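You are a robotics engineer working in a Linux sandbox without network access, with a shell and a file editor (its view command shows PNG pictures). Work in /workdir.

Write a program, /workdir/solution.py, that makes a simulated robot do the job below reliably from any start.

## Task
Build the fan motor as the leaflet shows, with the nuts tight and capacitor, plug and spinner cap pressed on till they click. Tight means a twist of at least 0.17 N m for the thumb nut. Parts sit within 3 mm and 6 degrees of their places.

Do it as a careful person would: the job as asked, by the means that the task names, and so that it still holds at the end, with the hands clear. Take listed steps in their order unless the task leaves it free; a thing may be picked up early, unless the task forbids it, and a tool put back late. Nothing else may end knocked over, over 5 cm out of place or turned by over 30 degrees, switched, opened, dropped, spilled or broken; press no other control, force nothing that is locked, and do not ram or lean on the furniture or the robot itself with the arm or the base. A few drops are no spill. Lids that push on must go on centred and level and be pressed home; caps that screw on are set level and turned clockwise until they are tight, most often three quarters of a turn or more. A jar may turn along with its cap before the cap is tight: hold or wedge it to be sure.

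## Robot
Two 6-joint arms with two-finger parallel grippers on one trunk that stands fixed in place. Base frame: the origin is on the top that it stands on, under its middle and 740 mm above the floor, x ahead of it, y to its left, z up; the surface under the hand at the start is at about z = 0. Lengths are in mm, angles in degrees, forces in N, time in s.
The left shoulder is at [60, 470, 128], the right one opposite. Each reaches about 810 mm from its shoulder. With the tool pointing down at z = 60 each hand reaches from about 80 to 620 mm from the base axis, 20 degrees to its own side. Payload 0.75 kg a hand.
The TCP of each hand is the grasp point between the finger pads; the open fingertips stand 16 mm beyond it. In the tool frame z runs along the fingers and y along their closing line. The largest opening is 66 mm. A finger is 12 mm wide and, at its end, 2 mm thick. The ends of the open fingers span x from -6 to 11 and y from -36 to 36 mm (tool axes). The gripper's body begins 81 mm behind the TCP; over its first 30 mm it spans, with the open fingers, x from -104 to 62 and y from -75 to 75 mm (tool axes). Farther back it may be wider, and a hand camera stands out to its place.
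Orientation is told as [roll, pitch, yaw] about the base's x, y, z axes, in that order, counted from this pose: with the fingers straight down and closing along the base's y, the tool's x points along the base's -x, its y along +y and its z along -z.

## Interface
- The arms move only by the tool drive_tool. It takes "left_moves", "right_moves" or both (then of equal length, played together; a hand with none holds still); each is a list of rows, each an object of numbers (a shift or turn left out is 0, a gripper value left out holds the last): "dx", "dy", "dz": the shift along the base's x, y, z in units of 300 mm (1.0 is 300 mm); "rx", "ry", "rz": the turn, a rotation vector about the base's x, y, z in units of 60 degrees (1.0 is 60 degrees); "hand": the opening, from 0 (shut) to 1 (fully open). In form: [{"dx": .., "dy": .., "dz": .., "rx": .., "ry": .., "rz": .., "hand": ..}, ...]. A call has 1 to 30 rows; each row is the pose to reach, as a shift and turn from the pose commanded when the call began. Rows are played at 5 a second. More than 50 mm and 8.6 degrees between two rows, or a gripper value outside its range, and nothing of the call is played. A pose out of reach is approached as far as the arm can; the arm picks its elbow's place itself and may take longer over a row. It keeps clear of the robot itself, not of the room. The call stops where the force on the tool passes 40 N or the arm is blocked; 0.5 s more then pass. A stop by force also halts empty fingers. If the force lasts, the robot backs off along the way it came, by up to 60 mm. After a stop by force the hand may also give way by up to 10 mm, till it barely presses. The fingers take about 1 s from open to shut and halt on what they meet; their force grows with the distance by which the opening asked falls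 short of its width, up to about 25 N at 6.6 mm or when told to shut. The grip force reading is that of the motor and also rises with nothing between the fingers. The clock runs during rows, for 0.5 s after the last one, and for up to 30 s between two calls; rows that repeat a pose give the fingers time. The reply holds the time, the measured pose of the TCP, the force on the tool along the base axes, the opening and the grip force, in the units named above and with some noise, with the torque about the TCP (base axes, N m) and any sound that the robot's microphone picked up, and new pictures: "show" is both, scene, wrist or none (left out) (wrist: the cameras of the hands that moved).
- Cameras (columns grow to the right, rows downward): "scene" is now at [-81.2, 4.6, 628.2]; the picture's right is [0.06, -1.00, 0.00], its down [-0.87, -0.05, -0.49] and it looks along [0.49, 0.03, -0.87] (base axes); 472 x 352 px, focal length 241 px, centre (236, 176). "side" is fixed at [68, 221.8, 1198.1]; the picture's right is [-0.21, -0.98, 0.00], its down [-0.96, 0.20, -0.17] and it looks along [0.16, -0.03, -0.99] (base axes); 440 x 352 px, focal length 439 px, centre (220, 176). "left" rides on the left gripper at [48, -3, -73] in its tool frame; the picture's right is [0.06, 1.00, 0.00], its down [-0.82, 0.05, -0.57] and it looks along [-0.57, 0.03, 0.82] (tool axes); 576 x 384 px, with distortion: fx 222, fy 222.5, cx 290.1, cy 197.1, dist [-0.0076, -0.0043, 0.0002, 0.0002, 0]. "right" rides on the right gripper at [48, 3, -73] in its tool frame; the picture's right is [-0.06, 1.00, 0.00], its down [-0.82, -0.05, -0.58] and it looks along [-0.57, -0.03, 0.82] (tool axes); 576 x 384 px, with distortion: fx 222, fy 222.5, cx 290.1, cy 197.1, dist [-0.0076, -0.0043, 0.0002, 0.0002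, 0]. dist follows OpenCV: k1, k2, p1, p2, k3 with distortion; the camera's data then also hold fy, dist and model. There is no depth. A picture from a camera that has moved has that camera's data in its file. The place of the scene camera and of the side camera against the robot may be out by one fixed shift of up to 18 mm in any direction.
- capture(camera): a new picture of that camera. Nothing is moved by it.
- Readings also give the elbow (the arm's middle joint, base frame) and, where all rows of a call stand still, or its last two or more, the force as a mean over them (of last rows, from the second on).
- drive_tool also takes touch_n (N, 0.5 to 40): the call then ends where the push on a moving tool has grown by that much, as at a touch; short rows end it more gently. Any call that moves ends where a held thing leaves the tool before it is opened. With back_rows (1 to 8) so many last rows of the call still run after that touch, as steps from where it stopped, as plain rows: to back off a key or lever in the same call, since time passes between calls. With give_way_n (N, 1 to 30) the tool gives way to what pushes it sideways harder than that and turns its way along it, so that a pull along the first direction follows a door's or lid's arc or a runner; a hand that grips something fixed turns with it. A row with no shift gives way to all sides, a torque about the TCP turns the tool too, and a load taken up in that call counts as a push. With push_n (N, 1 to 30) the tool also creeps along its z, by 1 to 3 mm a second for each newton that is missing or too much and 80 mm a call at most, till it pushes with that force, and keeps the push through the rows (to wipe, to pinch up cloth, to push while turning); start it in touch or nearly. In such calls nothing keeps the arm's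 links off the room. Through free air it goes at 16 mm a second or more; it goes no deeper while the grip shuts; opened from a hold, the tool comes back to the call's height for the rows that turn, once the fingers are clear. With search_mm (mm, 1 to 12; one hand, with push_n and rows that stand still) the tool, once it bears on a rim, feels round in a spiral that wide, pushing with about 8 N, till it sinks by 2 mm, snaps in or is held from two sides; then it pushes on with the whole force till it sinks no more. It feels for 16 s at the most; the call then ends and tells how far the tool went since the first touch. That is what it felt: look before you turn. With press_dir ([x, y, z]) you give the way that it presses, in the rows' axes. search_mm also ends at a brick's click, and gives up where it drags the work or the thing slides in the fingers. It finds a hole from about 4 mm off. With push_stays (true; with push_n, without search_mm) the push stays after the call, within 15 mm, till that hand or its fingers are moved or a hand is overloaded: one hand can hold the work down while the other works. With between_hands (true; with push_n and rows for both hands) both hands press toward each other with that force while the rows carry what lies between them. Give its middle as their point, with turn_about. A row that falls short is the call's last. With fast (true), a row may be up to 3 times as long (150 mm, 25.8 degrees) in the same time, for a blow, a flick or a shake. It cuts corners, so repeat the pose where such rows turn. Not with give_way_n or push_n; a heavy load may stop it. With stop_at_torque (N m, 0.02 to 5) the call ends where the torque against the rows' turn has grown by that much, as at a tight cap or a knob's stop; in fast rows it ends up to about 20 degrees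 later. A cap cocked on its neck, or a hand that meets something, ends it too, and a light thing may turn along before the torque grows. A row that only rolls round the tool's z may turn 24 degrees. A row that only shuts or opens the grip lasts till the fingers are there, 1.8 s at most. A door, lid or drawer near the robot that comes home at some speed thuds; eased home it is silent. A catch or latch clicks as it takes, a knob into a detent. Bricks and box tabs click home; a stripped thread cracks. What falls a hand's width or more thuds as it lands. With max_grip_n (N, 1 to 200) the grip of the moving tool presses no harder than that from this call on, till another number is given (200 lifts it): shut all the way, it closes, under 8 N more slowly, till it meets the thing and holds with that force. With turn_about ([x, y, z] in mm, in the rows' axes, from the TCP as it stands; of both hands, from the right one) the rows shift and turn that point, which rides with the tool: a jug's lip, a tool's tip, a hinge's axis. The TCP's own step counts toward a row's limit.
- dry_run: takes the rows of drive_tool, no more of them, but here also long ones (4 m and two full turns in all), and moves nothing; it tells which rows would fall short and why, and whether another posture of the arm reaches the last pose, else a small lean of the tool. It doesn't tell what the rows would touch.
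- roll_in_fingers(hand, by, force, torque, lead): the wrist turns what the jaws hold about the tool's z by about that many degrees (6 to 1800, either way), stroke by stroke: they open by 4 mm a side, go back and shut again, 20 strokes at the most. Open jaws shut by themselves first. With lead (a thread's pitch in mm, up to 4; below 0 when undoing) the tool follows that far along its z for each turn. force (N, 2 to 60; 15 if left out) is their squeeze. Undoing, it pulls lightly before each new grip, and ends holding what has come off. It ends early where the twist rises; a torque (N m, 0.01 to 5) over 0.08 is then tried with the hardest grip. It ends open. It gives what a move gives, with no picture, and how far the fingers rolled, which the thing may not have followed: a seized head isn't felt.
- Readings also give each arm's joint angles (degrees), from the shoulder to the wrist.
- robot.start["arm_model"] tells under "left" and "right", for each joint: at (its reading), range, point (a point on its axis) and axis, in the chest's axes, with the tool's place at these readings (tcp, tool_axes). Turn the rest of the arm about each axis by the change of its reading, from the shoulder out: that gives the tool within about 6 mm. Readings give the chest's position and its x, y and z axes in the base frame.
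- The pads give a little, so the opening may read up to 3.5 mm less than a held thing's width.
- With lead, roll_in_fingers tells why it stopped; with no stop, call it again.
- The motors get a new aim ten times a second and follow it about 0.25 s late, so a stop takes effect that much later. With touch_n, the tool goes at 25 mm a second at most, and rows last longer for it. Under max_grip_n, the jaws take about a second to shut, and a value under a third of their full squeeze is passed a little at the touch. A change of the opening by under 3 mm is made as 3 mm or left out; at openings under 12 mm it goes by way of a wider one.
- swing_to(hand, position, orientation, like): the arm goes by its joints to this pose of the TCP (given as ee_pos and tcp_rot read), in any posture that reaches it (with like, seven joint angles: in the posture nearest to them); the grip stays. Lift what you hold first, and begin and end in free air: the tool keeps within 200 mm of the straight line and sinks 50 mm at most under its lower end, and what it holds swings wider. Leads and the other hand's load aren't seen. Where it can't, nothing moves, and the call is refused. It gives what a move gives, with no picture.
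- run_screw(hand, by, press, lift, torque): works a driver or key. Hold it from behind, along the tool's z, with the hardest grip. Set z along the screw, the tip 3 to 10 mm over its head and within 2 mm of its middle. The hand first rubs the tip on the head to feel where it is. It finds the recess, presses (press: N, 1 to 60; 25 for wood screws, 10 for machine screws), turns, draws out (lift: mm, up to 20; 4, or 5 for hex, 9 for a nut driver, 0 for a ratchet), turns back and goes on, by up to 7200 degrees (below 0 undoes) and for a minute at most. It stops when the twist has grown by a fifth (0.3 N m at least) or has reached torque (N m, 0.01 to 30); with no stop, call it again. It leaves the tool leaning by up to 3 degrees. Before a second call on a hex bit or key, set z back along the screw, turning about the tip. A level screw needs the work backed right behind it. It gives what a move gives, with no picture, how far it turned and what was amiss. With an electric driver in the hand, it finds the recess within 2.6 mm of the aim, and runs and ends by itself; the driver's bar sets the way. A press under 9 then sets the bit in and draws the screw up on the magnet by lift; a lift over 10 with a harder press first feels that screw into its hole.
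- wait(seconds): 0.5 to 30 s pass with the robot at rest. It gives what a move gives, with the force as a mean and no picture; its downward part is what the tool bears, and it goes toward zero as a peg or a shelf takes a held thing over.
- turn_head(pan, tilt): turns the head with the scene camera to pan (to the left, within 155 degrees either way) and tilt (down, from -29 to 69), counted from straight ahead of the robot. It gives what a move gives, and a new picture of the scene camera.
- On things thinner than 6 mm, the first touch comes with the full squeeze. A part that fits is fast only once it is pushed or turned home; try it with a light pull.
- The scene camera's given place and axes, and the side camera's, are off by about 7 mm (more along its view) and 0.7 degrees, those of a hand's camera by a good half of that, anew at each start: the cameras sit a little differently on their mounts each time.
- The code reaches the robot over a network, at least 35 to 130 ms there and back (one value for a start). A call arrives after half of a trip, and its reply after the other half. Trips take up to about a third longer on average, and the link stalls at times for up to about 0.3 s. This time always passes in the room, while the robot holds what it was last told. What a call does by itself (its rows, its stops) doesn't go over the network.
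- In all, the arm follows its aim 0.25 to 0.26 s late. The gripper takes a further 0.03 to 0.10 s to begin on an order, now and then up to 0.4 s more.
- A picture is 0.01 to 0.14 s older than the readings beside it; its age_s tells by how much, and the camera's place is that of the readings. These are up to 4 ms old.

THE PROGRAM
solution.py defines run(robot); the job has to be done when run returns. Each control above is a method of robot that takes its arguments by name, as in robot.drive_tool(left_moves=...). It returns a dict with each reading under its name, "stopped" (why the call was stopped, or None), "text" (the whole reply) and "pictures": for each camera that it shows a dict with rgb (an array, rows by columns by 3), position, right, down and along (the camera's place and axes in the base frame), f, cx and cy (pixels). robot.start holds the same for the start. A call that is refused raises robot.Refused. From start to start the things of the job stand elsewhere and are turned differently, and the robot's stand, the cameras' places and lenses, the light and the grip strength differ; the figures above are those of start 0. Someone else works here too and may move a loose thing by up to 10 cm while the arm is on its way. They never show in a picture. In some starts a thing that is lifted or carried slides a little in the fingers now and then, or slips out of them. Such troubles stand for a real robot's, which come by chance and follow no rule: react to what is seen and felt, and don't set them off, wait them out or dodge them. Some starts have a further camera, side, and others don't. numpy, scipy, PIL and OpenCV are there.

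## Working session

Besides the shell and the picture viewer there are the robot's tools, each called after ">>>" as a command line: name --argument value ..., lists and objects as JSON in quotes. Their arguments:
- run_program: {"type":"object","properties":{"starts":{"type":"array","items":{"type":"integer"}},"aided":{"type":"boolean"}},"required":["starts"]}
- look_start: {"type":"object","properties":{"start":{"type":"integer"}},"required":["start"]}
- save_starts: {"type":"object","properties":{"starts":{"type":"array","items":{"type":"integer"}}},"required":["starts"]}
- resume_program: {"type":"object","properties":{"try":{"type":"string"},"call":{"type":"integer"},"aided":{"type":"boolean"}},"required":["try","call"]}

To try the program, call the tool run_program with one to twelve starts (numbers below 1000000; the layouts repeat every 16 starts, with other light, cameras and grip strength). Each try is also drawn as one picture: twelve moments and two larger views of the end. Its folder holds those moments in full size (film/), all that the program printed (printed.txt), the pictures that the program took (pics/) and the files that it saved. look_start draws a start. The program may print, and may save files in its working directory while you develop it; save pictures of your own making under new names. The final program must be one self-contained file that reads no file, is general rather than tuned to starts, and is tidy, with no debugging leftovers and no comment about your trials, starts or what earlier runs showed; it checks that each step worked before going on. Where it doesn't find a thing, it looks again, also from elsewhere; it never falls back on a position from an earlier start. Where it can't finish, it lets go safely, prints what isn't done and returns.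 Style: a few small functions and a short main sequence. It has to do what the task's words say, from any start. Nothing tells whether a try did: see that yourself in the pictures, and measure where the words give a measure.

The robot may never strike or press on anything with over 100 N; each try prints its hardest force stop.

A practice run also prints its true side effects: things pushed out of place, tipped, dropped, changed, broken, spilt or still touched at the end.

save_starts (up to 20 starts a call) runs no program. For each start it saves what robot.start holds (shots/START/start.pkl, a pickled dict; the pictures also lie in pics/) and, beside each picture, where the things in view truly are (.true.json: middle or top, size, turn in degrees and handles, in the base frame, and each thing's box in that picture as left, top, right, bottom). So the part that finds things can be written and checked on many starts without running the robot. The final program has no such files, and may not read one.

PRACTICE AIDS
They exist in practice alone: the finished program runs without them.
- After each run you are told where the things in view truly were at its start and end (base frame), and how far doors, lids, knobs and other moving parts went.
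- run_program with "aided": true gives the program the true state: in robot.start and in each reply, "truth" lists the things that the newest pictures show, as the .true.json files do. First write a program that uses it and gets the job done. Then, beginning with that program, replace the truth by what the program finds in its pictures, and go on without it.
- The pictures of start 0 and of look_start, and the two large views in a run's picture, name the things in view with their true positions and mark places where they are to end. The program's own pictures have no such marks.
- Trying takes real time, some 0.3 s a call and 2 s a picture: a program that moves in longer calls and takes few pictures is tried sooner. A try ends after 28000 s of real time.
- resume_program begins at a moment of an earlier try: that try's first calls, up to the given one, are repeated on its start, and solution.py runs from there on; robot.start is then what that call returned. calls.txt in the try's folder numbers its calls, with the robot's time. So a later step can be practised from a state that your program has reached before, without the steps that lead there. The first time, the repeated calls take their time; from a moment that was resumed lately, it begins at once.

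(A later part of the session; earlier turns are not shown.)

View /workdir/view/m.png

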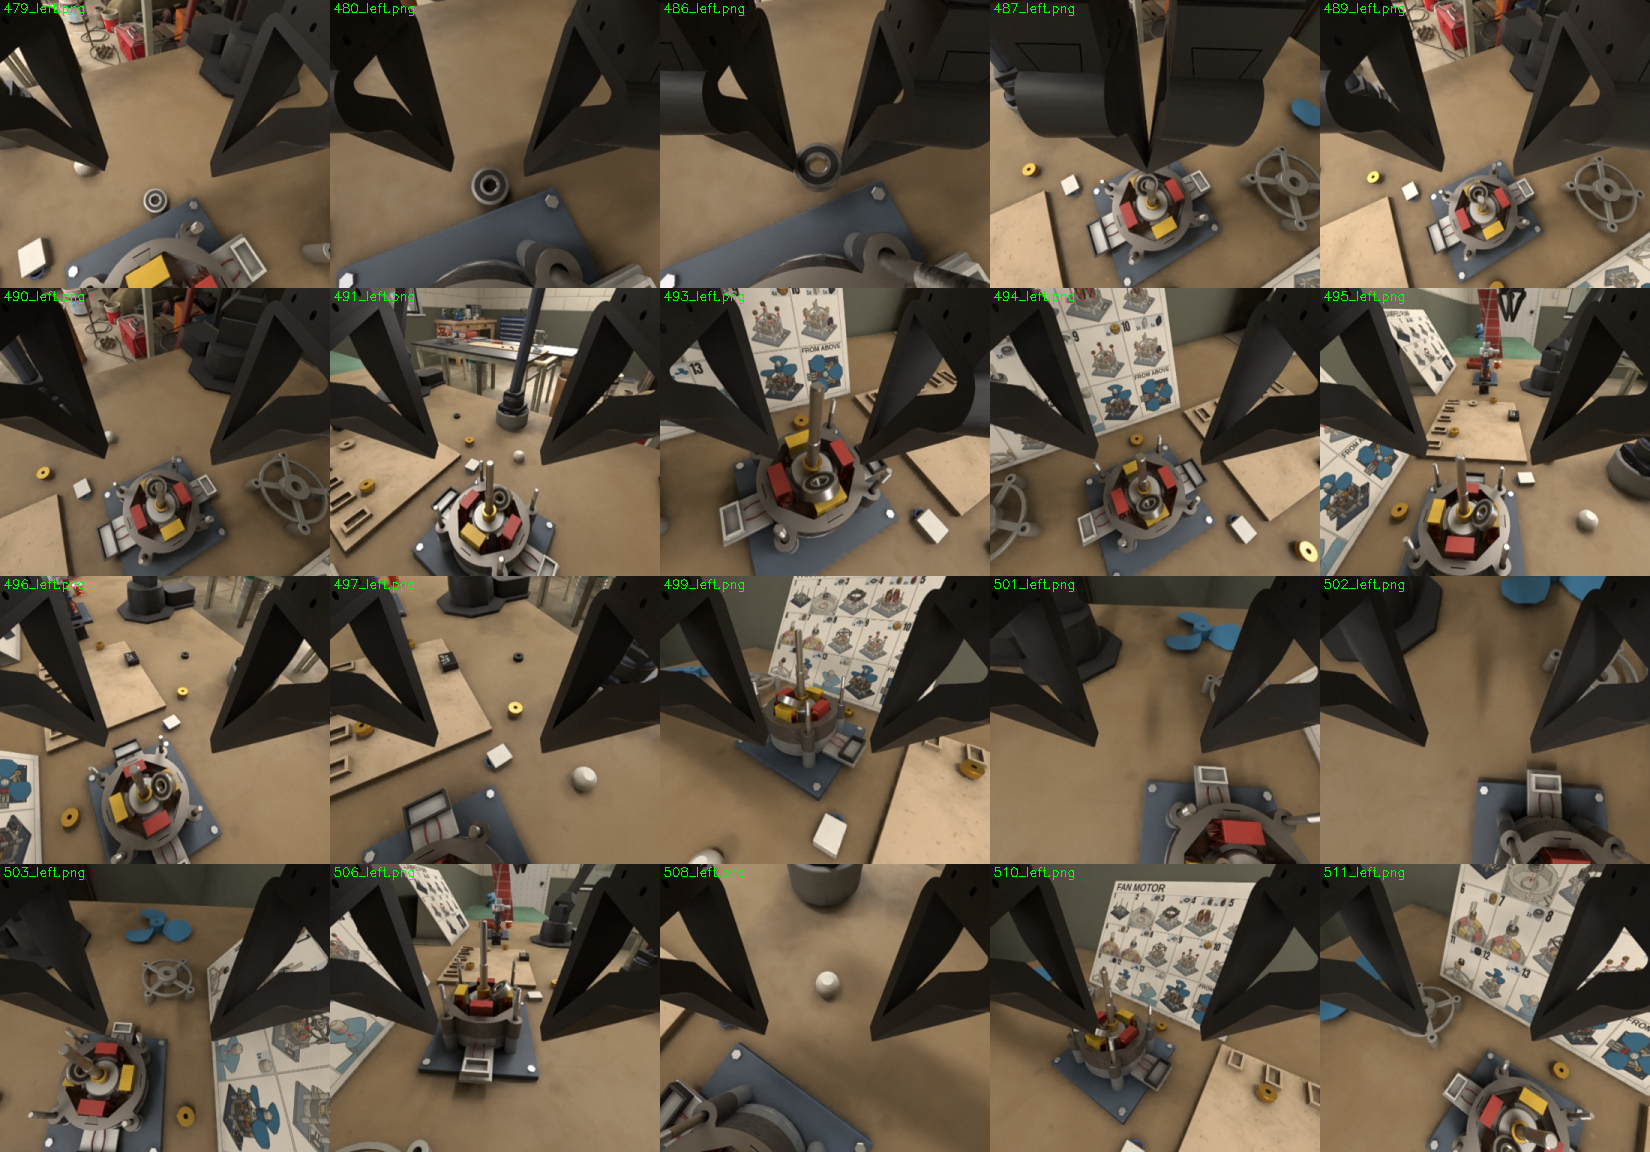

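```bash
cd /workdir; cat src/f_find.py src/g_calibrate.py; cat runs/025_start118/pics/493_left.json
```

```text
# ---------------------------------------------------------------- finding things

class Relief:
    """How high things stand over each spot of the table."""
    CELL, CORNER, SHAPE = 1.5, np.array([-150, -630]), np.array([600, 980])

    def __init__(self, things, heights=0):
        self.heights = np.zeros(self.SHAPE, np.float32)
        triangles = [solid.facing(at, at[:3, 3] + 1e6 * Z) for solid, at in things]
        triangles = np.concatenate(triangles + [np.zeros((0, 3, 3))])
        corners = np.int32(((triangles[..., :2] - self.CORNER) / self.CELL - 0.5)[..., ::-1] * 16)
        tops = triangles[..., 2].max(axis=1)
        for index in tops.argsort():
            cv2.fillConvexPoly(self.heights, corners[index], tops[index], shift=4)
        self.heights, self.maps = np.maximum(self.heights, heights), {}

    def grown(self, margin):
        """The greatest height within a margin of each cell; the least one, for a margin below 0."""
        if margin not in self.maps:
            self.maps[margin] = (cv2.dilate if margin > 0 else cv2.erode)(self.heights, disc(abs(margin) / self.CELL))
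        return self.maps[margin]

    def under(self, points, margin=0):
        return self.grown(margin)[self.cells(points)]

    def cells(self, points):
        return tuple(((points[..., n] - self.CORNER[n]) / self.CELL).astype(np.int32).clip(0, self.SHAPE[n] - 1) for n in (0, 1))

    def settle(self, kind, poses, free=0.0):
        """The poses, each raised or lowered till it lies within so many mm of resting."""
        points = apply(poses, kind.hull)
        low, high = (np.max(self.under(points, margin) - points[..., 2], axis=-1) for margin in (-3, 3 if free else -3))
        return pose(poses[..., :3, :3], poses[..., :3, 3] + np.clip(0, low - free, high + free)[..., None] * Z)


def disc(radius):
    return cv2.getStructuringElement(cv2.MORPH_ELLIPSE, (2 * int(round(radius)) + 1,) * 2)


class Hints:
    """What the views agree on about a rectangle of the table, apart from the known things: where each paint is,
    and where anything at all stands."""
    LEVELS = (2, 12, 34)

    def __init__(self, views, known, low, high, step=3):
        self.step = step
        self.grid = np.stack(np.meshgrid(*map(np.arange, low, high, [step] * 2), 0, indexing='ij'), -1)[:, :, 0] * 1.0
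        ground = Relief(known)
        floor = self.grid + ground.under(self.grid)[..., None].clip(0, 12) * Z
        usual = np.ones((len(PAINT),) + floor.shape[:2], np.float32)
        usual[:2], usual[PAINT['plate']] = 4, np.where(ground.under(self.grid, 3) == 10, 8, 0.3 if known else 4)
        masks = [view.without(known) for view in views]
        self.maps = np.array([self.agreement(views, masks, floor + level * Z, usual) for level in self.LEVELS])
        self.occupied = np.uint8(np.sum(self.maps[0] * (usual <= 1), axis=0) > 0.3)
        self.clear(np.linalg.norm(self.grid, axis=2) < 68)

    def agreement(self, views, masks, points, usual):
        total, weights = np.zeros_like(usual), np.zeros_like(usual[0])
        for view, mask in zip(views, masks):
            pixels, rays = view.project(points), view.at[:3, 3] - points
            weight = view.sample(pixels, mask) * np.float32(rays[..., 2] * 250 / np.einsum('...i,...i', rays, rays)) ** 2
            seen = weight > 0.05
            density = paint_density(view.colours(view.sample(pixels)[seen])) * usual[:, seen]
            total[:, seen] += weight[seen] * np.sqrt(density / (density.sum(axis=0) + 2))
            weights[seen] += weight[seen]
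        return (total / (weights + 0.05)) ** 2

    def clear(self, mask):
        self.maps[:, :, mask > 0], self.occupied[mask > 0] = 0, 0

    def forget(self, kind, at):
        self.clear(Relief([(kind, at)]).under(self.grid, 4.5))

    def blobs(self):
        """Where something stands that is more than a speck, where it is large, and the bulk of what is large."""
        some = cv2.morphologyEx(cv2.morphologyEx(self.occupied, cv2.MORPH_OPEN, disc(1)), cv2.MORPH_CLOSE, disc(2))
        _, labels, stats, _ = cv2.connectedComponentsWithStats(some)
        some, large = (some * (stats[labels, cv2.CC_STAT_AREA] * self.step ** 2 > area) for area in (450, 4000))
        closed = cv2.morphologyEx(large, cv2.MORPH_CLOSE, disc(9 / self.step))
        return some, large, cv2.morphologyEx(closed, cv2.MORPH_OPEN, np.ones((60 // self.step | 1,) * 2))

    def leaflets(self):
        """The poses of the two leaflets, whose pale sheets hide the far side of the table."""
        pale = np.tensordot([(name in ('white', 'grey', 'steel')) - (name in ('table', 'wood')) for name in PAINT], self.maps[0], 1)
        grid, yaws, heat = np.mgrid[-80:81:self.step, -260:261:self.step, :1].T[0].swapaxes(0, 1), range(-6, 7, 2), []
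        for yaw in yaws:
            behind, aside, _ = np.moveaxis(apply(turn(Z, -yaw), grid), -1, 0)
            kernel = np.where((behind > 0) & (np.abs(aside) < 212), 1.0 * (behind < 72), -0.5 * (np.abs(behind) < 32))
            heat.append(cv2.filter2D(pale, -1, kernel * self.step ** 2, borderType=cv2.BORDER_CONSTANT))
        heat = np.array(heat) * (np.abs(self.grid[..., 0] - 510) < 90)
        for _ in range(2):
            yaw, *cell = np.unravel_index(heat.argmax(), heat.shape)
            DBG.append(heat.max())
            if heat.max() > 1500:
                yield shift(*self.grid[tuple(cell)] - 4 * X) @ turn(Z, yaws[yaw])
            heat *= np.abs(self.grid[..., 1] - self.grid[tuple(cell)][1]) > 420

    def heights(self):
        """A guess at the height of unknown things, as for a Relief. Beyond both sides anything may stand."""
        some, large, _ = self.blobs()
        inward = cv2.distanceTransform(cv2.morphologyEx(large, cv2.MORPH_CLOSE, disc(5)), cv2.DIST_L2, 3) * self.step
        beside_arm = np.hypot(self.grid[..., 0], np.abs(self.grid[..., 1]) - 470) < 240
        heights = np.maximum(some * 40.0, (inward > 0) * (60 + 3 * inward).clip(0, np.where(beside_arm, 130, 280)))
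        heights[:, [0, -1]] = 180
        scale, corner = self.step / Relief.CELL, (self.grid[0, 0, :2] - Relief.CORNER) / Relief.CELL - 0.5
        return cv2.warpAffine(np.float32(heights), np.c_[scale * np.eye(2), corner[::-1]], tuple(Relief.SHAPE[::-1]),
                              flags=cv2.INTER_NEAREST, borderMode=cv2.BORDER_REPLICATE)

    def spots(self, paints, inner, outer):
        """Places with these paints in a ring around them and little beside it, the likeliest first."""
        rim = max(12, (outer - inner) // 3)
        radius = self.step * np.hypot(*np.indices(disc((outer + rim) / self.step).shape) - round((outer + rim) / self.step))
        band, beside = (inner <= radius) & (radius <= outer), (inner - rim < radius) & (radius < outer + rim)
        kernel = band / band.sum() - 0.6 * (beside & ~band) / (beside & ~band).sum()
        _, large, bulk = self.blobs()
        allowed = (1 - 0.5 * large * (outer < 30)) * (1 - cv2.dilate(bulk, disc(4)) * (outer < 30))
        while True:
            heat = self.maps[:, [PAINT[name] for name in paints]].sum(axis=1).max(axis=0)
            heat = cv2.filter2D(heat, -1, kernel, borderType=cv2.BORDER_REPLICATE) * allowed
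            if heat.max() < 0.03:
                return
            spot = self.grid[np.unravel_index(heat.argmax(), heat.shape)]
            allowed[np.linalg.norm(self.grid - spot, axis=2) < outer + 6] = 0
            yield spot


def best_views(views, spot, radius, count):
    """The views that show a spot largest and freest, from differing directions; the best comes last."""
    around = spot + radius * 0.7 * DIRECTIONS[::7]
    rays = np.array([view.at[:3, 3] - spot for view in views])
    merit = np.array([view.shows(around).mean() for view in views]) ** 2 / np.linalg.norm(rays, axis=1)
    chosen, least = [], max(merit.max() / 5, 1e-4)
    while len(chosen) < count and merit.max() > least:
        chosen.append(merit.argmax())
        merit *= (np.linalg.norm(unit(rays) - unit(rays[chosen[-1]]), axis=1) / 0.4).clip(0, 1)
    return [views[index] for index in chosen[::-1]]


class Part:
    """A thing that was found: its kind, its pose, how well it fits the pictures, and how much of them it explains."""

    def __init__(self, kind, at, quality=0.0, evidence=0.0):
        self.kind, self.at, self.quality, self.evidence = kind, at, quality, evidence

    @property
    def middle(self):
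        return apply(self.at, self.kind.middle)

    def overlaps(self, other):
        return np.linalg.norm((self.middle - other.middle)[:2]) < 16

    @property
    def leans(self):
        return np.min((self.at @ self.kind.alike)[:, 2, :3] @ self.kind.downs.T) > -np.cos(np.radians(3))


def marking(kind, at, view):
    """What a view adds to a pose by the mark that tells a part's ends apart: the plug's blue loop, the copper that
    shows at a pole's foot, or the lettering on the capacitor's upper half."""
    eye = apply(inverse(at), view.at[:3, 3]) - kind.middle
    if kind is PLUG:
        return np.clip(view.mean_colour(apply(at, LOOP[1:-1, :3, 3])) @ [0, 1, -1] - 0.4, 0, 0.25)
    if kind in (RED_POLE, YELLOW_POLE) and abs(unit(eye)[2]) > 0.55:
        end = apply(at, np.mgrid[-2:3:2, -7:8:2, :1].reshape(3, -1).T + (25.5 + 24 * np.sign(eye[2])) * Z)
        copper, bobbin = PAINT_MEANS[[PAINT['copper'], PAINT['red' if kind is RED_POLE else 'yellow']], 1:]
        covered = (view.mean_colour(end)[1:] - copper) @ (bobbin - copper) / np.sum((bobbin - copper) ** 2)
        return np.clip(0.45 * (covered - 0.65) * np.sign(eye[2]), -0.12, 0.04) * view.shows(end).all()
    if kind is CAPACITOR and abs(unit(eye)[1]) > 0.3:
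        line = np.mgrid[-14:15:2, :1, -2:3:2].reshape(3, -1).T + 7.8 * np.sign(eye) * Y
        upper, lower = (apply(at, line + height * Z) for height in (23.5, 6.5))
        return np.clip((view.mean_colour(upper) - view.mean_colour(lower))[0] / 4, -0.15, 0.1) * view.shows(np.r_[upper, lower]).all()
    return 0


def rated(kind, fitted, patches):
    """A fit as a part."""
    edges, paints, possible = sum(patch.score(kind, fitted.at[None])[0] for patch in patches)
    share = fitted.share + np.mean([marking(kind, fitted.at, patch.view) for patch in patches])
    return Part(kind, fitted.at, share + (edges + paints) / (possible + 100), (edges + paints) * share)


Guess = collections.namedtuple('Guess', 'score kind at leaning odds')


def guessed(kind, rest, patches, spot, ground):
    """The pose near a spot in which a kind of thing best explains some patches, on one of its rests or, if none is
    given, leaning. Things seldom lean or stand on their heads."""
    leaning, size = rest is None, kind.radius
    count = (4000 if leaning else 900) // min(len(kind.alike), 3)
    yaws = Rotation.from_rotvec(RANDOM.uniform(0, 2 * np.pi, (count, 1)) * Z).as_matrix()
    rotations = Rotation.random(count, RANDOM).as_matrix() if leaning else yaws @ rest[:3, :3]
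    middles = spot + RANDOM.normal(size=(count, 3)) * (size / 4 + 1) * [1, 1, 0]
    rounds = [(keep * (1 + 3 * leaning), copies, size * mm, degrees * np.array([leaning, leaning, 1])) for keep, copies, mm, degrees in
              ((12, 14, 0.1, 10), (5, 20, 0.06, 6), (2, 24, 0.035, 3.5), (1, 24, 0.02, 2))]
    at = climb(kind, patches, ground.settle(kind, pose(rotations, middles - rotations @ kind.middle)), rounds,
               lambda tried: ground.settle(kind, tried, 1.5))[0]
    odds = (0.9 if leaning else 1) * (0.8 if (at @ kind.alike)[:, 2, 2].max() < -0.5 else 1)
    return Guess(odds * sum(patch.score(kind, at[None])[0, :2].sum() for patch in patches), kind, at, leaning, odds)


def recognise(kinds, views, spot, ground, known):
    """What the thing near a spot may be, among these kinds; the likeliest first."""
    def fitted(guess):
        expected, prior = ((guess.at, stiffness((4, 4, 1), 8)) if guess.leaning else
                           (ground.settle(guess.kind, guess.at), stiffness((4, 4, 0.3), (0.5, 0.5, 8))))
        part = rated(guess.kind, fit(guess.kind, views, expected, prior, known, (2, 1.5, 1.2, 1), guess.at), patches)
        return Part(part.kind, part.at, part.quality - 0.4 * (1 - guess.odds), part.evidence * guess.odds)

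    radius = max(kind.radius for kind in kinds)
    centre = spot * [1, 1, 0] + (ground.under(spot, -3) + min(radius * 0.6, kinds[0].middle[2])) * Z
    views = best_views(views, centre, radius, 3)
    if not views:
        return []
    patches = [Patch(view, centre, radius + 4, known) for view in views]
    guesses = sorted((guessed(kind, rest, patches, spot, ground) for kind in kinds for rest in kind.rests), key=lambda guess: -guess.score)
    parts = [fitted(guess) for guess in guesses[:4] if guess.score > 0.6 * guesses[0].score]
    best = max(parts, key=lambda part: part.evidence, default=None)
    if radius < 40 and best and (0.2 < best.quality < 0.7 or ground.under(best.middle, 24) - ground.under(best.middle, -24) > 2):
        leaning = [guessed(kind, None, patches, best.middle, ground) for kind in list(dict.fromkeys(guess.kind for guess in guesses))[:3]]
        parts += [fitted(guess) for guess in leaning if guess.score > 0.7 * guesses[0].score]
    return sorted(parts, key=lambda part: -part.evidence)


def track(kind, view, expected, prior, known, mm=5, degrees=6):
    """A thing that is expected within so many mm and degrees of a pose, as a view shows it."""
    patch = Patch(view, apply(expected, kind.middle), kind.radius + mm, known)
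    rounds = [(1, 300, mm, degrees), (1, 160, mm / 2, degrees / 2), (1, 90, mm / 4, degrees / 4)]
    starts = expected, climb(kind, [patch], expected[None], rounds)[0]
    return max((rated(kind, fit(kind, [view], expected, prior, known, start=start), [patch]) for start in starts),
               key=lambda part: part.quality)


def find_in(view, kind, poses):
    """The fit of a large thing in a view whose own place is only roughly known, near one of these poses."""
    patch = Patch(view, apply(poses[len(poses) // 2], kind.middle), 1.1 * kind.radius)
    at = climb(kind, [patch], poses, [(20, 20, 5, (2.5, 2.5, 4)), (6, 40, 3, 2), (3, 50, 1.5, 1)])[0]
    return fit(kind, [view], at, stiffness(10, 4), spreads=WIDE)


def find_fixed(kind, views, guesses, mm, degrees):
    """The pose of the base or the board, which stand flat. Each guess is a set of poses at one spot."""
    grid = np.linspace(-mm, mm, 13)
    shaken = np.array([shift(x, y) @ turn(Z, yaw) for x in grid for y in grid for yaw in np.linspace(-degrees, degrees, 11)])
    for poses in guesses:
        near = best_views(views, poses[0][:3, 3], kind.radius, 3)
        fits = [[find_in(view, kind, at @ shaken) for view in near] for at in poses]
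        best = max(fits, key=lambda row: sum(f.share + view.contrast(kind, f.at) for f, view in zip(row, near)))
        DBG.append(np.round([np.mean([f.share + view.contrast(kind, f.at) for f, view in zip(row, near)]) for row in fits], 2))
        if near and np.mean([f.share for f in best]) > 0.27:
            at = np.median([f.at for f in best], axis=0)
            return shift(*at[:2, 3]) @ turn(Z, np.degrees(np.arctan2(at[1, 0], at[0, 0])))
    raise Unfinished(f'the {kind.name} was not found')


WIDE = (5, 4, 3, 2.5, 2, 1.5, 1.2, 1, 0.8, 0.8)
DBG = []


# ---------------------------------------------------------------- calibration

def camera_mount(views):
    """Where a camera truly sits on its hand, as told by the open fingertips, which stay put from view to view."""
    view = copy.copy(views[0])
    view.image = np.uint8(np.median([other.image for other in views], axis=0))
    tip, root = finger_corners(view.gap + 0.3)[0].reshape(-1, 4, 3)[:2]
    loops = np.array([0.78 * tip + 0.22 * root, tip, 0 * tip + tip.mean(axis=0)])
    tips = Solid(loft(loops, 'black') + loft(loops[:, ::-1] * [1, -1, 1], 'black'), 1)
    shifts = np.mgrid[-7:8:3.5, -7:8:3.5, -10:11:5].reshape(3, -1).T @ view.at[:3, :3].T
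    fits = [fit(tips, [view], view.tool, stiffness(8, 0.01), spreads=WIDE, start=shift(*by) @ view.tool, masked=False) for by in shifts]
    return inverse(max(fits, key=lambda fitted: fitted.share).at) @ view.at


class Calibration:
    """Finds the base and the board, and with them the offsets of the arms' joints and their cameras' true mounts."""
    PRIOR = np.r_[np.tile(np.r_[np.radians([1, 0.7, 0.7, 2, 2, 2]), 0.5, 0.5, 0.5, np.radians([0.3] * 3)], 2), 50, 50, 1, 50, 50, 1]

    def __init__(self, arms, views):
        for arm in arms:
            arm.mount = camera_mount([view for view in views if view.arm is arm])
        for view in views:
            view.place()
        self.arms, self.mounts = arms, [arm.mount for arm in arms]
        self.values, self.first, self.places, self.sightings = np.zeros(30), {}, {}, []
        own = [view for view in views if view.arm is arms[0]]
        spots = itertools.islice(Hints(own, [], (100, -50), (480, 420), 6).spots(('plate', 'grey'), 0, 85), 4)
        self.settle(BASE, find_fixed(BASE, own, [shift(*spot) @ QUARTERS for spot in spots], 35, 45), views)
        spots = itertools.islice(Hints(views, list(self.places.items()), (100, -400), (480, 420), 6).spots(('wood',), 0, 135), 3)
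        beside = self.places[BASE] @ shift(y=-2 * BOARD.corners[:, 1].max())
        self.settle(BOARD, find_fixed(BOARD, views, [[beside]] + [shift(*spot) @ QUARTERS for spot in spots], 60, 30), views)

    def settle(self, kind, at, views):
        self.first[kind] = self.places[kind] = at
        for arm in self.arms:
            self.sight(kind, [view for view in views if view.arm is arm])
        for view in views:
            view.place()

    def sight(self, kind, views):
        """Fits a fixed thing in each view that shows enough of it, the best view first."""
        def shown(view):
            return view.shows(apply(self.places[kind], kind.points)).mean()
        count = 0
        for view in sorted(views, key=lambda view: -shown(view) / np.linalg.norm((view.at - self.places[kind])[:3, 3])):
            view.place()
            at = self.places[kind]
            if shown(view) < 0.4:
                continue
            if count < 2:
                fitted = find_in(view, kind, np.array([shift(x, y) @ at for x in range(-30, 31, 6) for y in range(-30, 31, 6)]))
            else:
                fitted = fit(kind, [view], at, stiffness(10, 3), spreads=WIDE)
            if fitted.share > 0.3:
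                count += 1
                self.add(view, kind, fitted)

    def add(self, view, kind, fitted):
        far = max(np.linalg.norm((view.at - fitted.at)[:3, 3]) / 300, 1) ** 2
        spread = np.linalg.inv(fitted.information + stiffness(50, 20)) + np.linalg.inv(stiffness(0.4 * far, 0.15 * far))
        self.sightings.append((view.arm, view.read, kind, inverse(view.at) @ fitted.at, np.linalg.inv(spread)))
        for tolerance in (300, 20):
            self.adjust(tolerance)

    def adjust(self, tolerance):
        """One step toward the values that explain all sightings; those off by more than the tolerance count less."""
        matrix, vector = np.diag(self.PRIOR ** -2), -self.values / self.PRIOR ** 2
        for arm, read, kind, seen, weight in self.sightings:
            tool, points, axes = arm.chain(read + arm.offsets)
            camera, own, thing = tool @ arm.mount, 12 * self.arms.index(arm), 24 + 3 * (kind is BOARD)
            off, at, slopes = difference(self.places[kind], camera @ seen), (camera @ seen)[:3, 3], np.zeros((6, 30))
            slopes[:, own:own + 6], slopes[:3, own + 6:own + 9] = twist(points, axes, at), tool[:3, :3]
            slopes[:, own + 9:own + 12] = twist(apply(tool, PADS), tool[:3, :3].T, at)
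            slopes[[0, 1, 5], range(thing, thing + 3)] = -1
            weighted = slopes.T @ weight / (1 + off @ weight @ off / tolerance)
            matrix, vector = matrix + weighted @ slopes, vector + weighted @ off
        self.values += np.linalg.solve(matrix, vector)
        for arm, mount, values in zip(self.arms, self.mounts, self.values[:24].reshape(2, 12)):
            arm.offsets, arm.mount = np.degrees(values[:6]), nudged(shift(*PADS), values[6:]) @ shift(*-PADS) @ mount
            arm.note(arm.reply)
        for (kind, first), (x, y, yaw) in zip(self.first.items(), self.values[24:].reshape(2, 3)):
            self.places[kind] = nudged(first, np.array([x, y, 0, 0, 0, yaw]))
{"position": [260.3, 165.2, 211.3], "right": [0.5039, 0.8624, -0.0477], "down": [0.68, -0.3621, 0.6376], "along": [0.5327, -0.3537, -0.7689], "f": 222.0, "cx": 290.1, "cy": 197.1, "fy": 222.5, "dist": [-0.0076, -0.0043, 0.0002, 0.0002, 0], "model": "radial", "age_s": 0.039}
```

```bash
cd /workdir; cat src/d_arm.py src/h_plan.py; sed -n 100,147p src/c_models.py; cat tools/dev.py | head -40
```

```text
# ---------------------------------------------------------------- arms

UPPER_ARM, FOREARM, WRIST_TO_TCP = np.array([59.55, 0, 300]), 300.0, 199.7
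JOINT_RANGES = np.array([(-170, 170), (-100, 67), (16, 174), (-150, 150), (10, 123), (-172, 172)])
# Degrees that each joint sags for a mm of lever of the elbow, the wrist, the tool and a load of 1 kg, and degrees
# that it trails unloaded.
SAG = np.array([(0, 0, 0, 0), (7, 14, 11, 20), (0, 11, 3, 11), (0, 0, 21, 50), (0, 0, 21, 50), (0, 0, 0, 0)]) / 1e4
FRICTION = np.array([0.18, 0.42, 0.25, 0.18, 0.2, 0.25])
SHOULDER = np.eye(6)[1]
FINGERS_DOWN = pose(np.diag([-1.0, 1, -1]))


def read_pose(reply, side):
    angles = Rotation.from_euler('xyz', reply[side + '_tcp_rot'], degrees=True)
    return pose(angles.as_matrix(), reply[side + '_ee_pos']) @ FINGERS_DOWN


def camera_pose(picture):
    u, _, v = np.linalg.svd(np.transpose([picture['right'], picture['down'], picture['along']]))
    return pose(u @ v, picture['position'])


class Arm:
    """One arm. Its joints sag under their commands and trail them as they move, so the commands lead by as much."""

    def __init__(self, robot, side):
        self.robot, self.side, self.sign = robot, side, 1 if side == 'left' else -1
        self.shoulder = np.add(robot.start['arm_model'][side]['point'][1], robot.start['chest position']).round()
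        self.offsets, self.white, self.clicked = np.zeros(6), None, False
        self.load, self.held_gap, self.fetched_from, self.shunned = None, 0, None, []
        self.note(robot.start)
        self.lead = self.lead_for(self.joints, 0)
        self.mount = inverse(self.tool) @ camera_pose(robot.start['pictures'][side])

    def note(self, reply):
        self.reply = reply
        self.joints = self.solve(read_pose(reply, self.side))[0] + self.offsets
        self.gap = reply[self.side + '_finger_gap']
        self.push = reply[self.side + '_ft_force'][2]
        self.clicked |= any(sound in reply.get('heard', '') for sound in ('click', 'snap'))

    @property
    def tool(self):
        return self.chain(self.joints)[0]

    def chain(self, joints):
        """The tool's pose at these joint angles, and a point and a direction of each joint's axis."""
        axes = (-self.sign * Z, Y, Y, -self.sign * X, Y, -self.sign * X)
        links = (0 * X, UPPER_ARM, FOREARM * X, 0 * X, 0 * X, WRIST_TO_TCP * X)
        frame, points, directions = shift(*self.shoulder), [], []
        for angle, axis, link in zip(joints - np.array([0, 0, 90, 0, 0, 0]), axes, links):
            points.append(frame[:3, 3])
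            directions.append(frame[:3, :3] @ axis)
            frame = frame @ turn(axis, angle) @ shift(*link)
        return frame @ turn(Y, 90), np.array(points), np.array(directions)

    def solve(self, tools):
        """The joint angles for one tool pose or a stack of them, and how many degrees of range each has to spare."""
        x, y, z = np.moveaxis(tools[..., :3, 3] - WRIST_TO_TCP * tools[..., :3, 2] - self.shoulder, -1, 0)
        upper, kink = np.linalg.norm(UPPER_ARM), np.arctan2(UPPER_ARM[0], UPPER_ARM[2])
        bend = np.arccos(np.clip((x * x + y * y + z * z - upper ** 2 - FOREARM ** 2) / (2 * upper * FOREARM), -1, 1))
        lean = np.arctan2(np.hypot(x, y), z) - np.arctan2(FOREARM * np.sin(bend), upper + FOREARM * np.cos(bend))
        heading = np.arctan2(y, x)
        forearm = Rotation.from_euler('yz', np.stack([lean + bend - np.pi / 2, heading], -1).reshape(-1, 2))
        m = np.swapaxes(forearm.as_matrix(), 1, 2).reshape(tools[..., :3, :3].shape) @ tools[..., :3, :3]
        joints = np.degrees(np.stack([
            -self.sign * heading, lean - kink, bend + kink, -self.sign * np.arctan2(m[..., 1, 2], -m[..., 2, 2]),
            np.arccos(m[..., 0, 2].clip(-1, 1)), -self.sign * np.arctan2(m[..., 0, 1], -m[..., 0, 0])], -1))
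        return joints, np.minimum(joints - JOINT_RANGES[:, 0], JOINT_RANGES[:, 1] - joints).min(axis=-1)

    def line(self, goal, joints):
        """Joint angles along the straight line to a tool pose, from where these joint angles put the tool."""
        start = self.chain(joints)[0]
        step = difference(goal, start)
        count = int(max(np.linalg.norm(step[:3]) / 20, np.degrees(np.linalg.norm(step[3:])) / 8)) + 1
        path = self.solve(np.array([nudged(start, step * n / count) for n in range(1, count + 1)]))[0]
        return list(np.unwrap(np.r_[[joints], path], period=360, axis=0)[1:])

    def lead_for(self, joints, ways):
        """How far the command lies from these joint angles while each joint moves up (1) or down (-1) or rests (0)."""
        tool, pivots, axes = self.chain(joints)
        load, mass = (apply(tool, self.load.middle), self.load.kind.mass) if self.load else (tool[:3, 3], 0)
        levers = np.cross(axes[:, None], np.array([pivots[2], pivots[3], tool[:3, 3], load]) - pivots[:, None]) @ -Z
        sag = (SAG * levers) @ [1, 1, 1, mass]
        return ways * (FRICTION + 0.45 * np.abs(sag)) - sag

    def within_friction(self, factor):
        return self.lead.clip(self.lead_for(self.joints, -factor), self.lead_for(self.joints, factor))

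    def commands(self, path, speed):
        """Joint commands that take the joints along a path at up to so many mm a second, and the way that each
        joint moves last. The first command only takes up the friction."""
        result, ways = [], np.zeros(6)
        for last, joints in zip([self.joints, *path], path):
            turned = np.where(np.abs(joints - last) > 0.05, np.sign(joints - last), ways)
            if not result or np.any(turned != ways):
                result.append(last + self.lead_for(last, 0.7 * turned))
            ways, gone = turned, difference(self.chain(joints)[0], self.chain(last)[0])
            count = int(max(np.linalg.norm(gone[:3]) / (speed / 5), np.degrees(np.linalg.norm(gone[3:])) / 7.5)) + 1
            result += list(np.linspace(result[-1], joints + self.lead_for(joints, ways), count + 1)[1:])
        return result, ways

    def send(self, commands, opening=None, **options):
        """One call that plays joint commands, or none; tells whether it was stopped."""
        poses = [self.chain(joints - self.offsets)[0] for joints in [self.joints + self.lead, *commands]]
        steps = [difference(goal, poses[0]) / np.repeat([300, np.pi / 3], 3) for goal in poses[1:]]
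        rows = [dict(zip(('dx', 'dy', 'dz', 'rx', 'ry', 'rz'), step.tolist())) for step in steps] or [{}, {}]
        if opening is not None:
            rows = [dict(row, hand=min(opening / 66, 1)) for row in rows]
        command = commands[-1] if len(commands) else self.joints + self.lead
        try:
            self.note(self.robot.drive_tool(**{self.side + '_moves': rows}, **options))
        except self.robot.Refused as refusal:
            self.lead = self.lead_for(self.joints, 0)
            log('REFUSED', refusal)
            raise Mishap(f'a move was refused ({refusal})')
        self.lead, stopped = command - self.joints, self.reply['stopped']
        if 'out of reach' in self.reply['text']:
            self.lead = self.within_friction(1)
        if stopped:
            self.lead = self.lead_for(self.joints, -0.7 * SHOULDER) * ('the measured one' not in stopped)
        if self.load and self.gap < self.held_gap - 3:
            load, self.load = self.load, None
            raise Mishap(f'the {load.kind.name} slipped out of the fingers', Part(load.kind, self.tool @ load.at))
        return bool(stopped)

    def drive(self, path, speed=200, touching=False, show='none', **options):
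        """Takes the joints along a path and tells whether they were stopped. A move through free air also shows how
        far the commands truly lead."""
        (commands, ways), chunk = self.commands(path, speed), 22
        if 'touch_n' in options:
            self.send([commands.pop(0)])
        commands += commands[-1:] * (show != 'none')
        for first in range(0, len(commands), chunk):
            if self.send(commands[first:first + chunk], show=show if first + chunk >= len(commands) else 'none', **options):
                return True
        if not touching:
            self.lead += np.where(ways, 0.6 * (self.lead_for(self.joints, ways) - self.lead), 0)
            self.lead = self.within_friction(1.4)
        return False

    def move(self, goal, **options):
        """A straight line to a tool pose."""
        return self.drive(self.line(goal, self.joints), **options)

    def touch(self, goal, force=10, speed=25):
        """A straight line to a tool pose that ends where the hand bears on something; tells whether it does."""
        return self.move(goal, touching=True, touch_n=force, speed=speed)

    def feel(self, goal):
        """Like touch, but a touch only counts if it comes twice in one place, as friction feels much the same."""
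        for _ in range(4):
            before = self.tool
            if not self.touch(goal):
                return False
            if np.linalg.norm((self.tool - before)[:3, 3]) < 2.5:
                break
        return True

    def roll(self, angle, speed=115, **options):
        """Turns the last joint alone to an angle, at so many degrees a second; tells whether it was stopped. The other
        joints ease off first, in a call of their own before a stop on torque, which goes by the first row's axis."""
        start = self.joints + self.within_friction(0.4)
        commands = list(np.linspace(start, np.r_[start[:5], angle], int(abs(angle - start[5]) / (speed / 5)) + 2))
        if 'stop_at_torque' in options:
            self.send([commands.pop(0)])
        return self.send(commands, **options)

    def grip(self, opening, **options):
        self.send([], opening, **options)

    def trim(self, goal, point, tolerance, tries=3):
        """Works off what friction leaves of the way to a tool pose, as seen at a point in the tool's axes. Small
        errors go by the shoulder and the wrist alone, whose moves scatter least."""
        used, scale = [1, 3, 4, 5], np.array([1, 1, 1, 50])
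        for number in range(tries):
            tool, pivots, axes = self.chain(self.joints)
            here = apply(tool, point)
            slopes = twist(pivots, axes, here)[[0, 1, 2, 5]][:, used] * scale[:, None]
            step = np.linalg.solve(slopes, np.r_[apply(goal, point) - here, difference(goal, tool)[5]] * scale)
            sizes = np.abs(step) * np.linalg.norm(slopes, axis=0)
            needed = sizes > np.maximum(tolerance * (1 + number / 4), [1, 0, 0, 0])
            log('    trim off', apply(goal, point) - here, 'tilt', difference(goal, tool)[3:] * 57.3, 'lead', self.lead - self.lead_for(self.joints, 0), 'push', self.push)
            if not needed.any():
                return
            if sizes[1:3].max() > 2.5:
                self.move(goal, speed=40)
            else:
                self.drive([self.joints + np.degrees(step * needed) @ np.eye(6)[used]])

    def dipped(self, joints, mm):
        """The joint angles at which a turn of the shoulder alone has lowered the tool by so many mm."""
        return joints + SHOULDER * np.degrees(mm / np.linalg.norm((self.chain(joints)[0][:3, 3] - self.shoulder)[:2]))


# ---------------------------------------------------------------- grips, and room for the hand

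TIP = 16
PADS = np.array([3.25, 0, 12.0])
APPROACH = 36
SPARE_OPENING = 10
YAWS = np.array([turn(Z, yaw) for yaw in range(0, 360, 30)])
MAST = Solid(tube(0, 34, 0, 700, 'black'), 50)

Grips = collections.namedtuple('Grips', 'holds widths leans halfway costs')


def pinch(height, width, depths, heading=0, radius=0, cost=0.0, leans=(0, 143)):
    """Grips on a point of a thing, closing along its y turned by a heading. The fingertips go by each of the depths
    beyond the point, and the hand leans from the thing's axis by so many degrees at least and at most."""
    point = turn(Z, heading) @ shift(0, radius, height)
    return [(point @ turn(Y, lean) @ half @ FINGERS_DOWN @ shift(-PADS[0], 0, depth - TIP), width, abs(lean),
             35 < abs(lean) < 55, cost + 0.4 * n) for lean in np.arange(-180, 180, 7.5) if leans[0] <= abs(lean) <= leans[1]
            for half in QUARTERS[::2] for n, depth in enumerate(depths)]


def endwise(length, depth):
    """Grips on both ends of a thing that lies on its side."""
    return [(turn(Z, angle) @ shift(z=length / 2) @ turn(X, 90) @ half @ FINGERS_DOWN @ shift(-PADS[0], 0, depth - TIP), length, 90, False, 2.0)
            for angle in range(0, 360, 15) for half in QUARTERS[::2]]


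def grips(*pinches):
    return Grips(*map(np.array, zip(*itertools.chain(*pinches))))


POLE_GRIPS = grips(*[pinch(height, 13.2, (depth,), 90, leans=leans) for height, depth, leans in
                     ((44.5, 1.5, (0, 25)), (47.2, 3, (30, 60)), (47.2, -4, (65, 90)), (3.8, -4, (90, 115)), (3.8, 2, (120, 143)))],
                   pinch(44.5, 27.6, (3, -1), cost=0.5), endwise(51, 3))
GRIPS = {
    BEARING: grips(pinch(6.5, 30, (1.6,), leans=(0, 30)), pinch(5, 30, (2.5, 1), leans=(35, 90)), endwise(9, 3)),
    YOKE: grips(pinch(17, 27.2, (8,), -45, 53.6, leans=(0, 30))),
    RED_POLE: POLE_GRIPS,
    YELLOW_POLE: POLE_GRIPS,
    ROTOR: grips(pinch(128, 8, (8,), leans=(0, 30)), pinch(34, 41.6, (6,), cost=1, leans=(45, 90))),
    SPACER: grips(pinch(7, 18, (3, 1)), endwise(14, 4)),
    SHIELD: grips(pinch(32, 39.8, (6,), leans=(0, 15))),
    NUT: grips(pinch(9.5, 23, (3.5, 1)), endwise(14.6, 4)),
    PLUG: grips(pinch(20, 24, (4, 1, -1.5), 90), pinch(20, 11.6, (4,), cost=0.3), endwise(28, 4)),
    CAPACITOR: grips(pinch(21, 38, (5, 2, 0), 90), pinch(21, 15.6, (5,), cost=0.3), endwise(30, 4)),
    COLLAR: grips(pinch(5.5, 22, (2.8, 1)), endwise(10, 4)),
    IMPELLER: grips(pinch(22, 42, (4.5,), -95, leans=(0, 15))),
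    CAP: grips(pinch(8, 26, (4, 1)), endwise(23, 5)),
}


def hand_shape():
    """Points on the hand, each with the way it goes as the hand opens, in groups. Each group comes with the margins
    in mm, to the side and below, from those that it must keep to those that it had better keep."""
    def spaced(corners, step=8):
        lines = [np.linspace(a, b, int(np.linalg.norm(a - b, axis=-1).max() / step) + 2) for a, b in zip(corners, corners[1:])]
        return np.concatenate([line[:-1] for line in lines] + [corners[-1:]])

    def shell(*spans):
        points = np.array(list(itertools.product(*(np.linspace(a, b, (b - a) // 13 + 2) for a, b in spans))))
        return points[np.isin(points[:, 0], spans[0]) | np.isin(points[:, 1], spans[1]) | (points[:, 2] == spans[2][1])]

    loops = [loop for corners in finger_corners(0.01) for loop in spaced(corners.reshape(-1, 4, 3))]
    fingers = np.concatenate([spaced(np.r_[loop, loop[:1]], 8 if loop[0, 2] < -10 else 4)[:-1] for loop in loops])
    ways, low = np.sign(fingers) * Y / 2, fingers[:, 2] > -10
    body = np.concatenate([shell((-38, 30), (-75, 75), (-110, -81)), shell((-105, -38), (-27, 27), (-145, -88)),
                           shell((30, 62), (-14, 14), (-110, -66)), *[ring(50, z, 10) for z in (-160, -200, -240)]])
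    return [(((-1.5, -2.5), (0, -1.2), (1.5, 0.7), (3, 0.7), (6, 0.7)), fingers[low], ways[low]),
            (((0, -1), (1.5, 1), (3, 1.5), (6, 2), (12, 3)), fingers[~low], ways[~low]),
            (((3, -1), (6, 2), (9, 4.5), (12, 8), (24, 13)), body, 0 * body)]


HAND = hand_shape()


def costs(arm, tools, openings, relief):
    """How awkward each of these tool poses is; infinite where it is out of reach or the hand has no room."""
    shape = tools.shape[:-2]
    tools, openings = tools.reshape(-1, 4, 4), np.broadcast_to(openings, shape).ravel()
    total = np.where((tools[:, 2, 2] < -0.5) & (np.abs(tools[:, 2, 1]) < 0.5), 1 + tools[:, 2, 2] + 2 * np.abs(tools[:, 2, 1]), np.inf)
    fine = np.flatnonzero(np.isfinite(total))
    if len(fine):
        joints, spare = arm.solve(tools[fine])
        spare = np.minimum(spare, arm.solve(tools[fine] @ shift(z=-APPROACH))[1])
        total[fine] += np.where(spare < 2, np.inf, (14 - spare).clip(0) / 10)
        total[fine] += np.abs(joints - arm.joints).max(axis=1) / 400 + np.abs(joints[:, 3]) / 200
    for shunned in arm.shunned:
        total += 3 * (np.linalg.norm((tools - shunned)[:, :3] * [80, 80, 80, 1], axis=(1, 2)) < 45)
    for margins, points, ways in HAND:
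        fine = np.flatnonzero(np.isfinite(total))
        for chunk in np.array_split(fine, len(fine) // 400 + 1):
            spots = apply(np.float32(tools[chunk]), np.float32(points + ways * openings[chunk, None, None]))
            cells = relief.cells(spots)
            for (aside, below), cost in zip(margins, (np.inf, 15, 4, 0.6, 0.25)):
                total[chunk[np.any(relief.grown(aside)[cells] + below > spots[..., 2], axis=-1)]] += cost
    return total.reshape(shape)


def roomy(arm, tool, openings, relief):
    """The widest of these openings that isn't awkward at a tool pose."""
    openings = np.minimum(openings, 66)
    return openings[np.argmin(costs(arm, np.array([tool] * len(openings)), openings, relief) - openings / 60)]


def via(arm, end, height, pull):
    """The highest tool pose within reach, up to a height, over a spot so many mm nearer the shoulder than a pose."""
    inward = pull * unit((arm.shoulder - end[:3, 3]) * [1, 1, 0])
    rungs = np.array([shift(*inward + up * Z) @ end for up in np.linspace(max(height - end[2, 3], 0), 0, 12)] + [end])
    joints, spare = arm.solve(rungs)
    fine = (spare > 1.5) & (np.abs(joints[:, 5] - joints[-1, 5]) < 90)
    return rungs[fine.argmax()] if fine.any() else end


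def route(arm, goal, relief, floor):
    """Joint angles along a short way to a tool pose that keeps the hand and its load clear of things, and that
    crosses the table no lower than the floor. Near the mast it may swing out round it."""
    points = np.concatenate([points + ways * arm.gap for _, points, ways in HAND]
                            + ([apply(arm.load.at, arm.load.kind.hull)] if arm.load else []))
    ends, best = (arm.tool, goal), (np.inf, None)
    swings = (0, 10, 22) if max(arm.joints[0], arm.solve(goal)[0][0]) > 78 else (0,)
    for detour, height, pull, swing in sorted((height + 2 * pull + 6 * swing, height, pull, swing) for height in range(0, 360, 30)
                                              for pull in (0, 30, 90) for swing in swings):
        if detour / 100 > best[0] or 0 < height <= min(end[2, 3] for end in ends):
            continue
        first, second = (via(arm, end, height, pull) for end in ends)
        up, joints = arm.line(first, arm.joints), arm.solve(second)[0]
        count = int(max(np.abs(joints - up[-1]).max() / 5, np.linalg.norm(first - second) / 15, swing)) + 2
        across = np.linspace(up[-1], joints, count)
        across[:, 0] -= swing * np.sin(np.linspace(0, np.pi, count))
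        path = up + list(across) + arm.line(goal, joints)
        spots = apply(np.array([arm.chain(angles)[0] for angles in path]), points)
        cost = detour / 100 + sum(weight * np.any(relief.under(spots, margin) + margin > spots[..., 2], axis=1).sum()
                                  for margin, weight in ((0, 30), (6, 3), (13.5, 0.5)))
        if np.linalg.norm((ends[0] - goal)[:2, 3]) > 40:
            too_low = (floor - spots[len(up):len(up) + count, :, 2].min(axis=1)).clip(0)
            cost += too_low.max() / 50 + too_low.mean() / 20
        best = min(best, (cost, path), key=lambda pair: pair[0])
    return best[1]


def resting(kind):
    """The poses in which a kind of thing can be set down with its middle over the origin; the upright ones first."""
    alike = kind.alike[::ROUND // 2] if kind.round else kind.alike
    turned = [rest @ same for rest in kind.rests for same in alike]
    poses = [shift(*-apply(at, kind.middle)[:2], -apply(at, kind.hull)[:, 2].min()) @ at for at in turned]
    return np.array(poses), np.arange(len(poses)) < len(alike)


def free_spots(arms, relief, radius, near):
    """Poses on flat tops with room for a thing of this radius that these arms reach, and what each costs."""
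    flat = (relief.heights < 12.5) & (cv2.dilate(relief.heights, None) == cv2.erode(relief.heights, None))
    grid = np.mgrid[110:440:6, -150:440:6, :1].reshape(3, -1).T * 1.0
    room = cv2.distanceTransform(np.uint8(flat), cv2.DIST_L2, 5)[relief.cells(grid)] * relief.CELL - radius
    cost = np.where(room > 3, (45 - room).clip(0) / 20, np.inf) + np.linalg.norm(grid - near, axis=1) / 300
    cost += sum(relief.under(grid, margin) > 95 for margin in (60, 110))
    for arm in arms:
        reach = np.linalg.norm((grid - arm.shoulder)[:, :2], axis=1)
        cost += ((reach - 520).clip(0) / 50) ** 2 + (260 - reach).clip(0) / 30
    chosen = []
    while len(chosen) < 10 and np.isfinite(cost.min()):
        spot = grid[cost.argmin()]
        chosen.append((shift(*spot[:2], relief.under(spot)), cost.min()))
        cost[np.linalg.norm(grid - spot, axis=1) < 35] = np.inf
    if not chosen:
        raise Unfinished('there is no free spot to put a part down')
    return map(np.array, zip(*chosen))


def finger_corners(gap):
    """The corners of the convex pieces that make up both fingers, in the tool's axes."""
    sections = ((16, -1.6, 8.1, 0, 1.8), (-30, -18.2, 21, 4.6, 18.4), (-55, -27, 28, 7, 27),
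                (-48, -20, 24, 6, 42), (-70, -28, 31, 7, 42))
    loops = [np.c_[rectangle(*section[1:]) + (0, gap / 2), np.full(4, section[0])] for section in sections]
    return [np.concatenate(piece) * [1, side, 1] for piece in (loops[:3], loops[3:]) for side in (1, -1)]


FINGER = Solid([skin for corners in finger_corners(0)[::2] for skin in loft(corners.reshape(-1, 4, 3)[::-1], 'black')], 50)


class Kind(Solid):
    """A kind of thing. It looks the same after so many turns about its axis, and some kinds upside down as well;
    its twins are the other half turns, which it may be mistaken for. It can rest with each of the given directions
    pointing down. A mass is given, in kg, where it matters. Limp skins show, but bear nothing."""

    def __init__(self, name, skins, turns=1, flips=False, rests=(-Z,), spacing=1.5, mass=0.0, limp=()):
        super().__init__([*skins, *limp], spacing)
        firm = Solid(skins, spacing) if limp else self
        self.name, self.round, self.mass, self.corners, self.middle = name, turns == ROUND, mass, firm.corners, firm.middle
        over = shift(*self.middle * Z) @ turn(X, 180) @ shift(*-self.middle * Z)
        self.alike = np.array([turn(Z, 360 * n / turns) @ p for p in (np.eye(4), over)[:1 + flips] for n in range(turns)])
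        self.twins = [p for p in (turn(Z, 180), over, over @ turn(Z, 180)) if not any(np.allclose(p, same) for same in self.alike)]
        self.downs, self.rests = np.array(rests), [onto(down, -Z) for down in rests]
        self.hull = np.r_[self.corners[ConvexHull(self.corners).vertices], firm.points[evenly(np.ones(len(firm.points)), 40)]]


ROUND = 24
BASE = Kind('base', base_model(), spacing=3)
BOARD = Kind('board', board_model(), spacing=3)
LEAFLET = Kind('leaflet', leaflet_model(), spacing=50)
BEARING = Kind('bearing', bearing_model(), ROUND, True, (-Z, X))
YOKE = Kind('stator yoke', yoke_model(), 4, True, spacing=2, mass=0.55)
RED_POLE = Kind('red pole', pole_model('red'), rests=(-Z, Z, X, -X, Y, -Y))
YELLOW_POLE = Kind('yellow pole', pole_model('yellow'), rests=(-Z, Z, X, -X, Y, -Y))
ROTOR = Kind('rotor', rotor_model(), ROUND, rests=(-Z, X), spacing=2, mass=0.45)
SPACER = Kind('spacer', tube(5.2, 9, 0, 14, 'brass'), ROUND, True, (-Z, X))
SHIELD = Kind('end shield', shield_model(), 4, rests=(-Z, Z), spacing=2)
NUT = Kind('thumb nut', nut_model(), ROUND, rests=(-Z, Z, X))
PLUG = Kind('plug', box(-11.85, 11.85, -5.75, 5.75, 0.15, 27.85, 'white'), 2, rests=(-Z, Z, X, Y),
            limp=loft(apply(LOOP, ring(1.2, 0, 12)), 'blue'))
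CAPACITOR = Kind('capacitor', capacitor_model(), 2, rests=(-Z, Z, X, Y))
COLLAR = Kind('drive collar', tube(4.3, 10.9, 0, 10, 'black'), ROUND, True, (-Z, X))
IMPELLER = Kind('impeller', impeller_model(), 3, True, spacing=3)
CAP = Kind('spinner cap', cap_model(), ROUND, rests=(-Z, Z, X))
BOXES = PLUG, CAPACITOR
import os; os.environ['OPENBLAS_NUM_THREADS']='1'
import sys,pickle,json,glob,time
sys.path.insert(0,'/workdir/tools')
OFFLINE=True
for f in sorted(glob.glob('/workdir/src/*.py')): exec(compile(open(f).read(),f,'exec'))
exec(compile(open('/workdir/tools/devlog.py').read(),'devlog.py','exec'))
from mont import mont
np.set_printoptions(precision=2,suppress=True,linewidth=200)
cv2.setNumThreads(1)
DEG=np.array([1,1,1,57.2958,57.2958,57.2958])
def draw(view,items,scale=2,crop=None,gain=1.3,colours=((0,255,0),(255,0,255),(0,255,255),(255,255,0)),others=(),centre=None,masked=True,labels=None):
    im=cv2.resize(cv2.convertScaleAbs(view.image[...,::-1],alpha=gain),None,fx=scale,fy=scale,interpolation=cv2.INTER_CUBIC); U=[]
    for k,(s,a) in enumerate(items):
        idx=view.outline(s,a,[o for j,o in enumerate(items) if j!=k]+list(others),masked)[0]; uv=(view.project(apply(a,s.points[idx]))+0.5)*scale-0.5; U.append(uv)
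        for u,v in uv: cv2.circle(im,(int(u*16),int(v*16)),int(4*scale**.7),colours[k%len(colours)],-1,cv2.LINE_AA,4)
    if crop:
        U=U[0]; c=(view.project(centre)*scale if centre is not None else (U.min(0)+U.max(0))/2 if len(U) else np.array([288,192])*scale); w=int(crop*scale)
        im=cv2.getRectSubPix(im,(w,w),(float(round(c[0]))+.5*(w%2==0),float(round(c[1]))+.5*(w%2==0)))
    im=np.ascontiguousarray(im[::-1,::-1])
    for (s,a),l in zip(items,labels or []):
        u,v=view.project(apply(a,s.middle))*scale; cv2.putText(im,l,(int(im.shape[1]-u)+8,int(im.shape[0]-v)-8),cv2.FONT_HERSHEY_SIMPLEX,.42,(255,255,255),1)
    return im
def dimfit(make,D,free,sights,spreads=(2,2,1.5,1.5,1,1,.8,.8),spacing=1.5,prior=None,dsig=1.0,masked=True):
    # sights: list of [views, pose, others]
    D=dict(D); D0=dict(D); n=len(free); prior=stiffness(20,10) if prior is None else prior; A0=[s[1] for s in sights]
    for sg in spreads:
        sol=Solid(make(D),spacing); dP=[]
        for k in free:
            for e in (1e-4,-1e-4):
                P=Solid(make({**D,k:D[k]+e}),spacing).points
                if len(P)==len(sol.points): break
            dP.append((P-sol.points)/e)
        N=n+6*len(sights); H=np.zeros((N,N)); b=np.zeros(N); H[:n,:n]=np.eye(n)/dsig**2; b[:n]=[(D0[k]-D[k])/dsig**2 for k in free]; st=[]
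        for v,(views,at,others) in enumerate(sights):
            s=slice(n+6*v,n+6*v+6); H[s,s]+=prior; b[s]+=prior@difference(A0[v],at); cols=np.r_[0:n,n+6*v:n+6*v+6]
            for view in views:
                idx,paints=view.outline(sol,at,others,masked)
                if len(idx)==0: continue
                P=apply(at,sol.points[idx]); uv,nn,ln=view.lines(P,sol.tangents[idx]@at[:3,:3].T); off,w=view.match(uv,nn,paints,sg)
                Q=apply(inverse(view.at),P); m=nn*view.lens[0,0]/Q[:,2:]; g=np.c_[m,-(m*Q[:,:2]).sum(1)/Q[:,2]]@view.at[:3,:3].T
```

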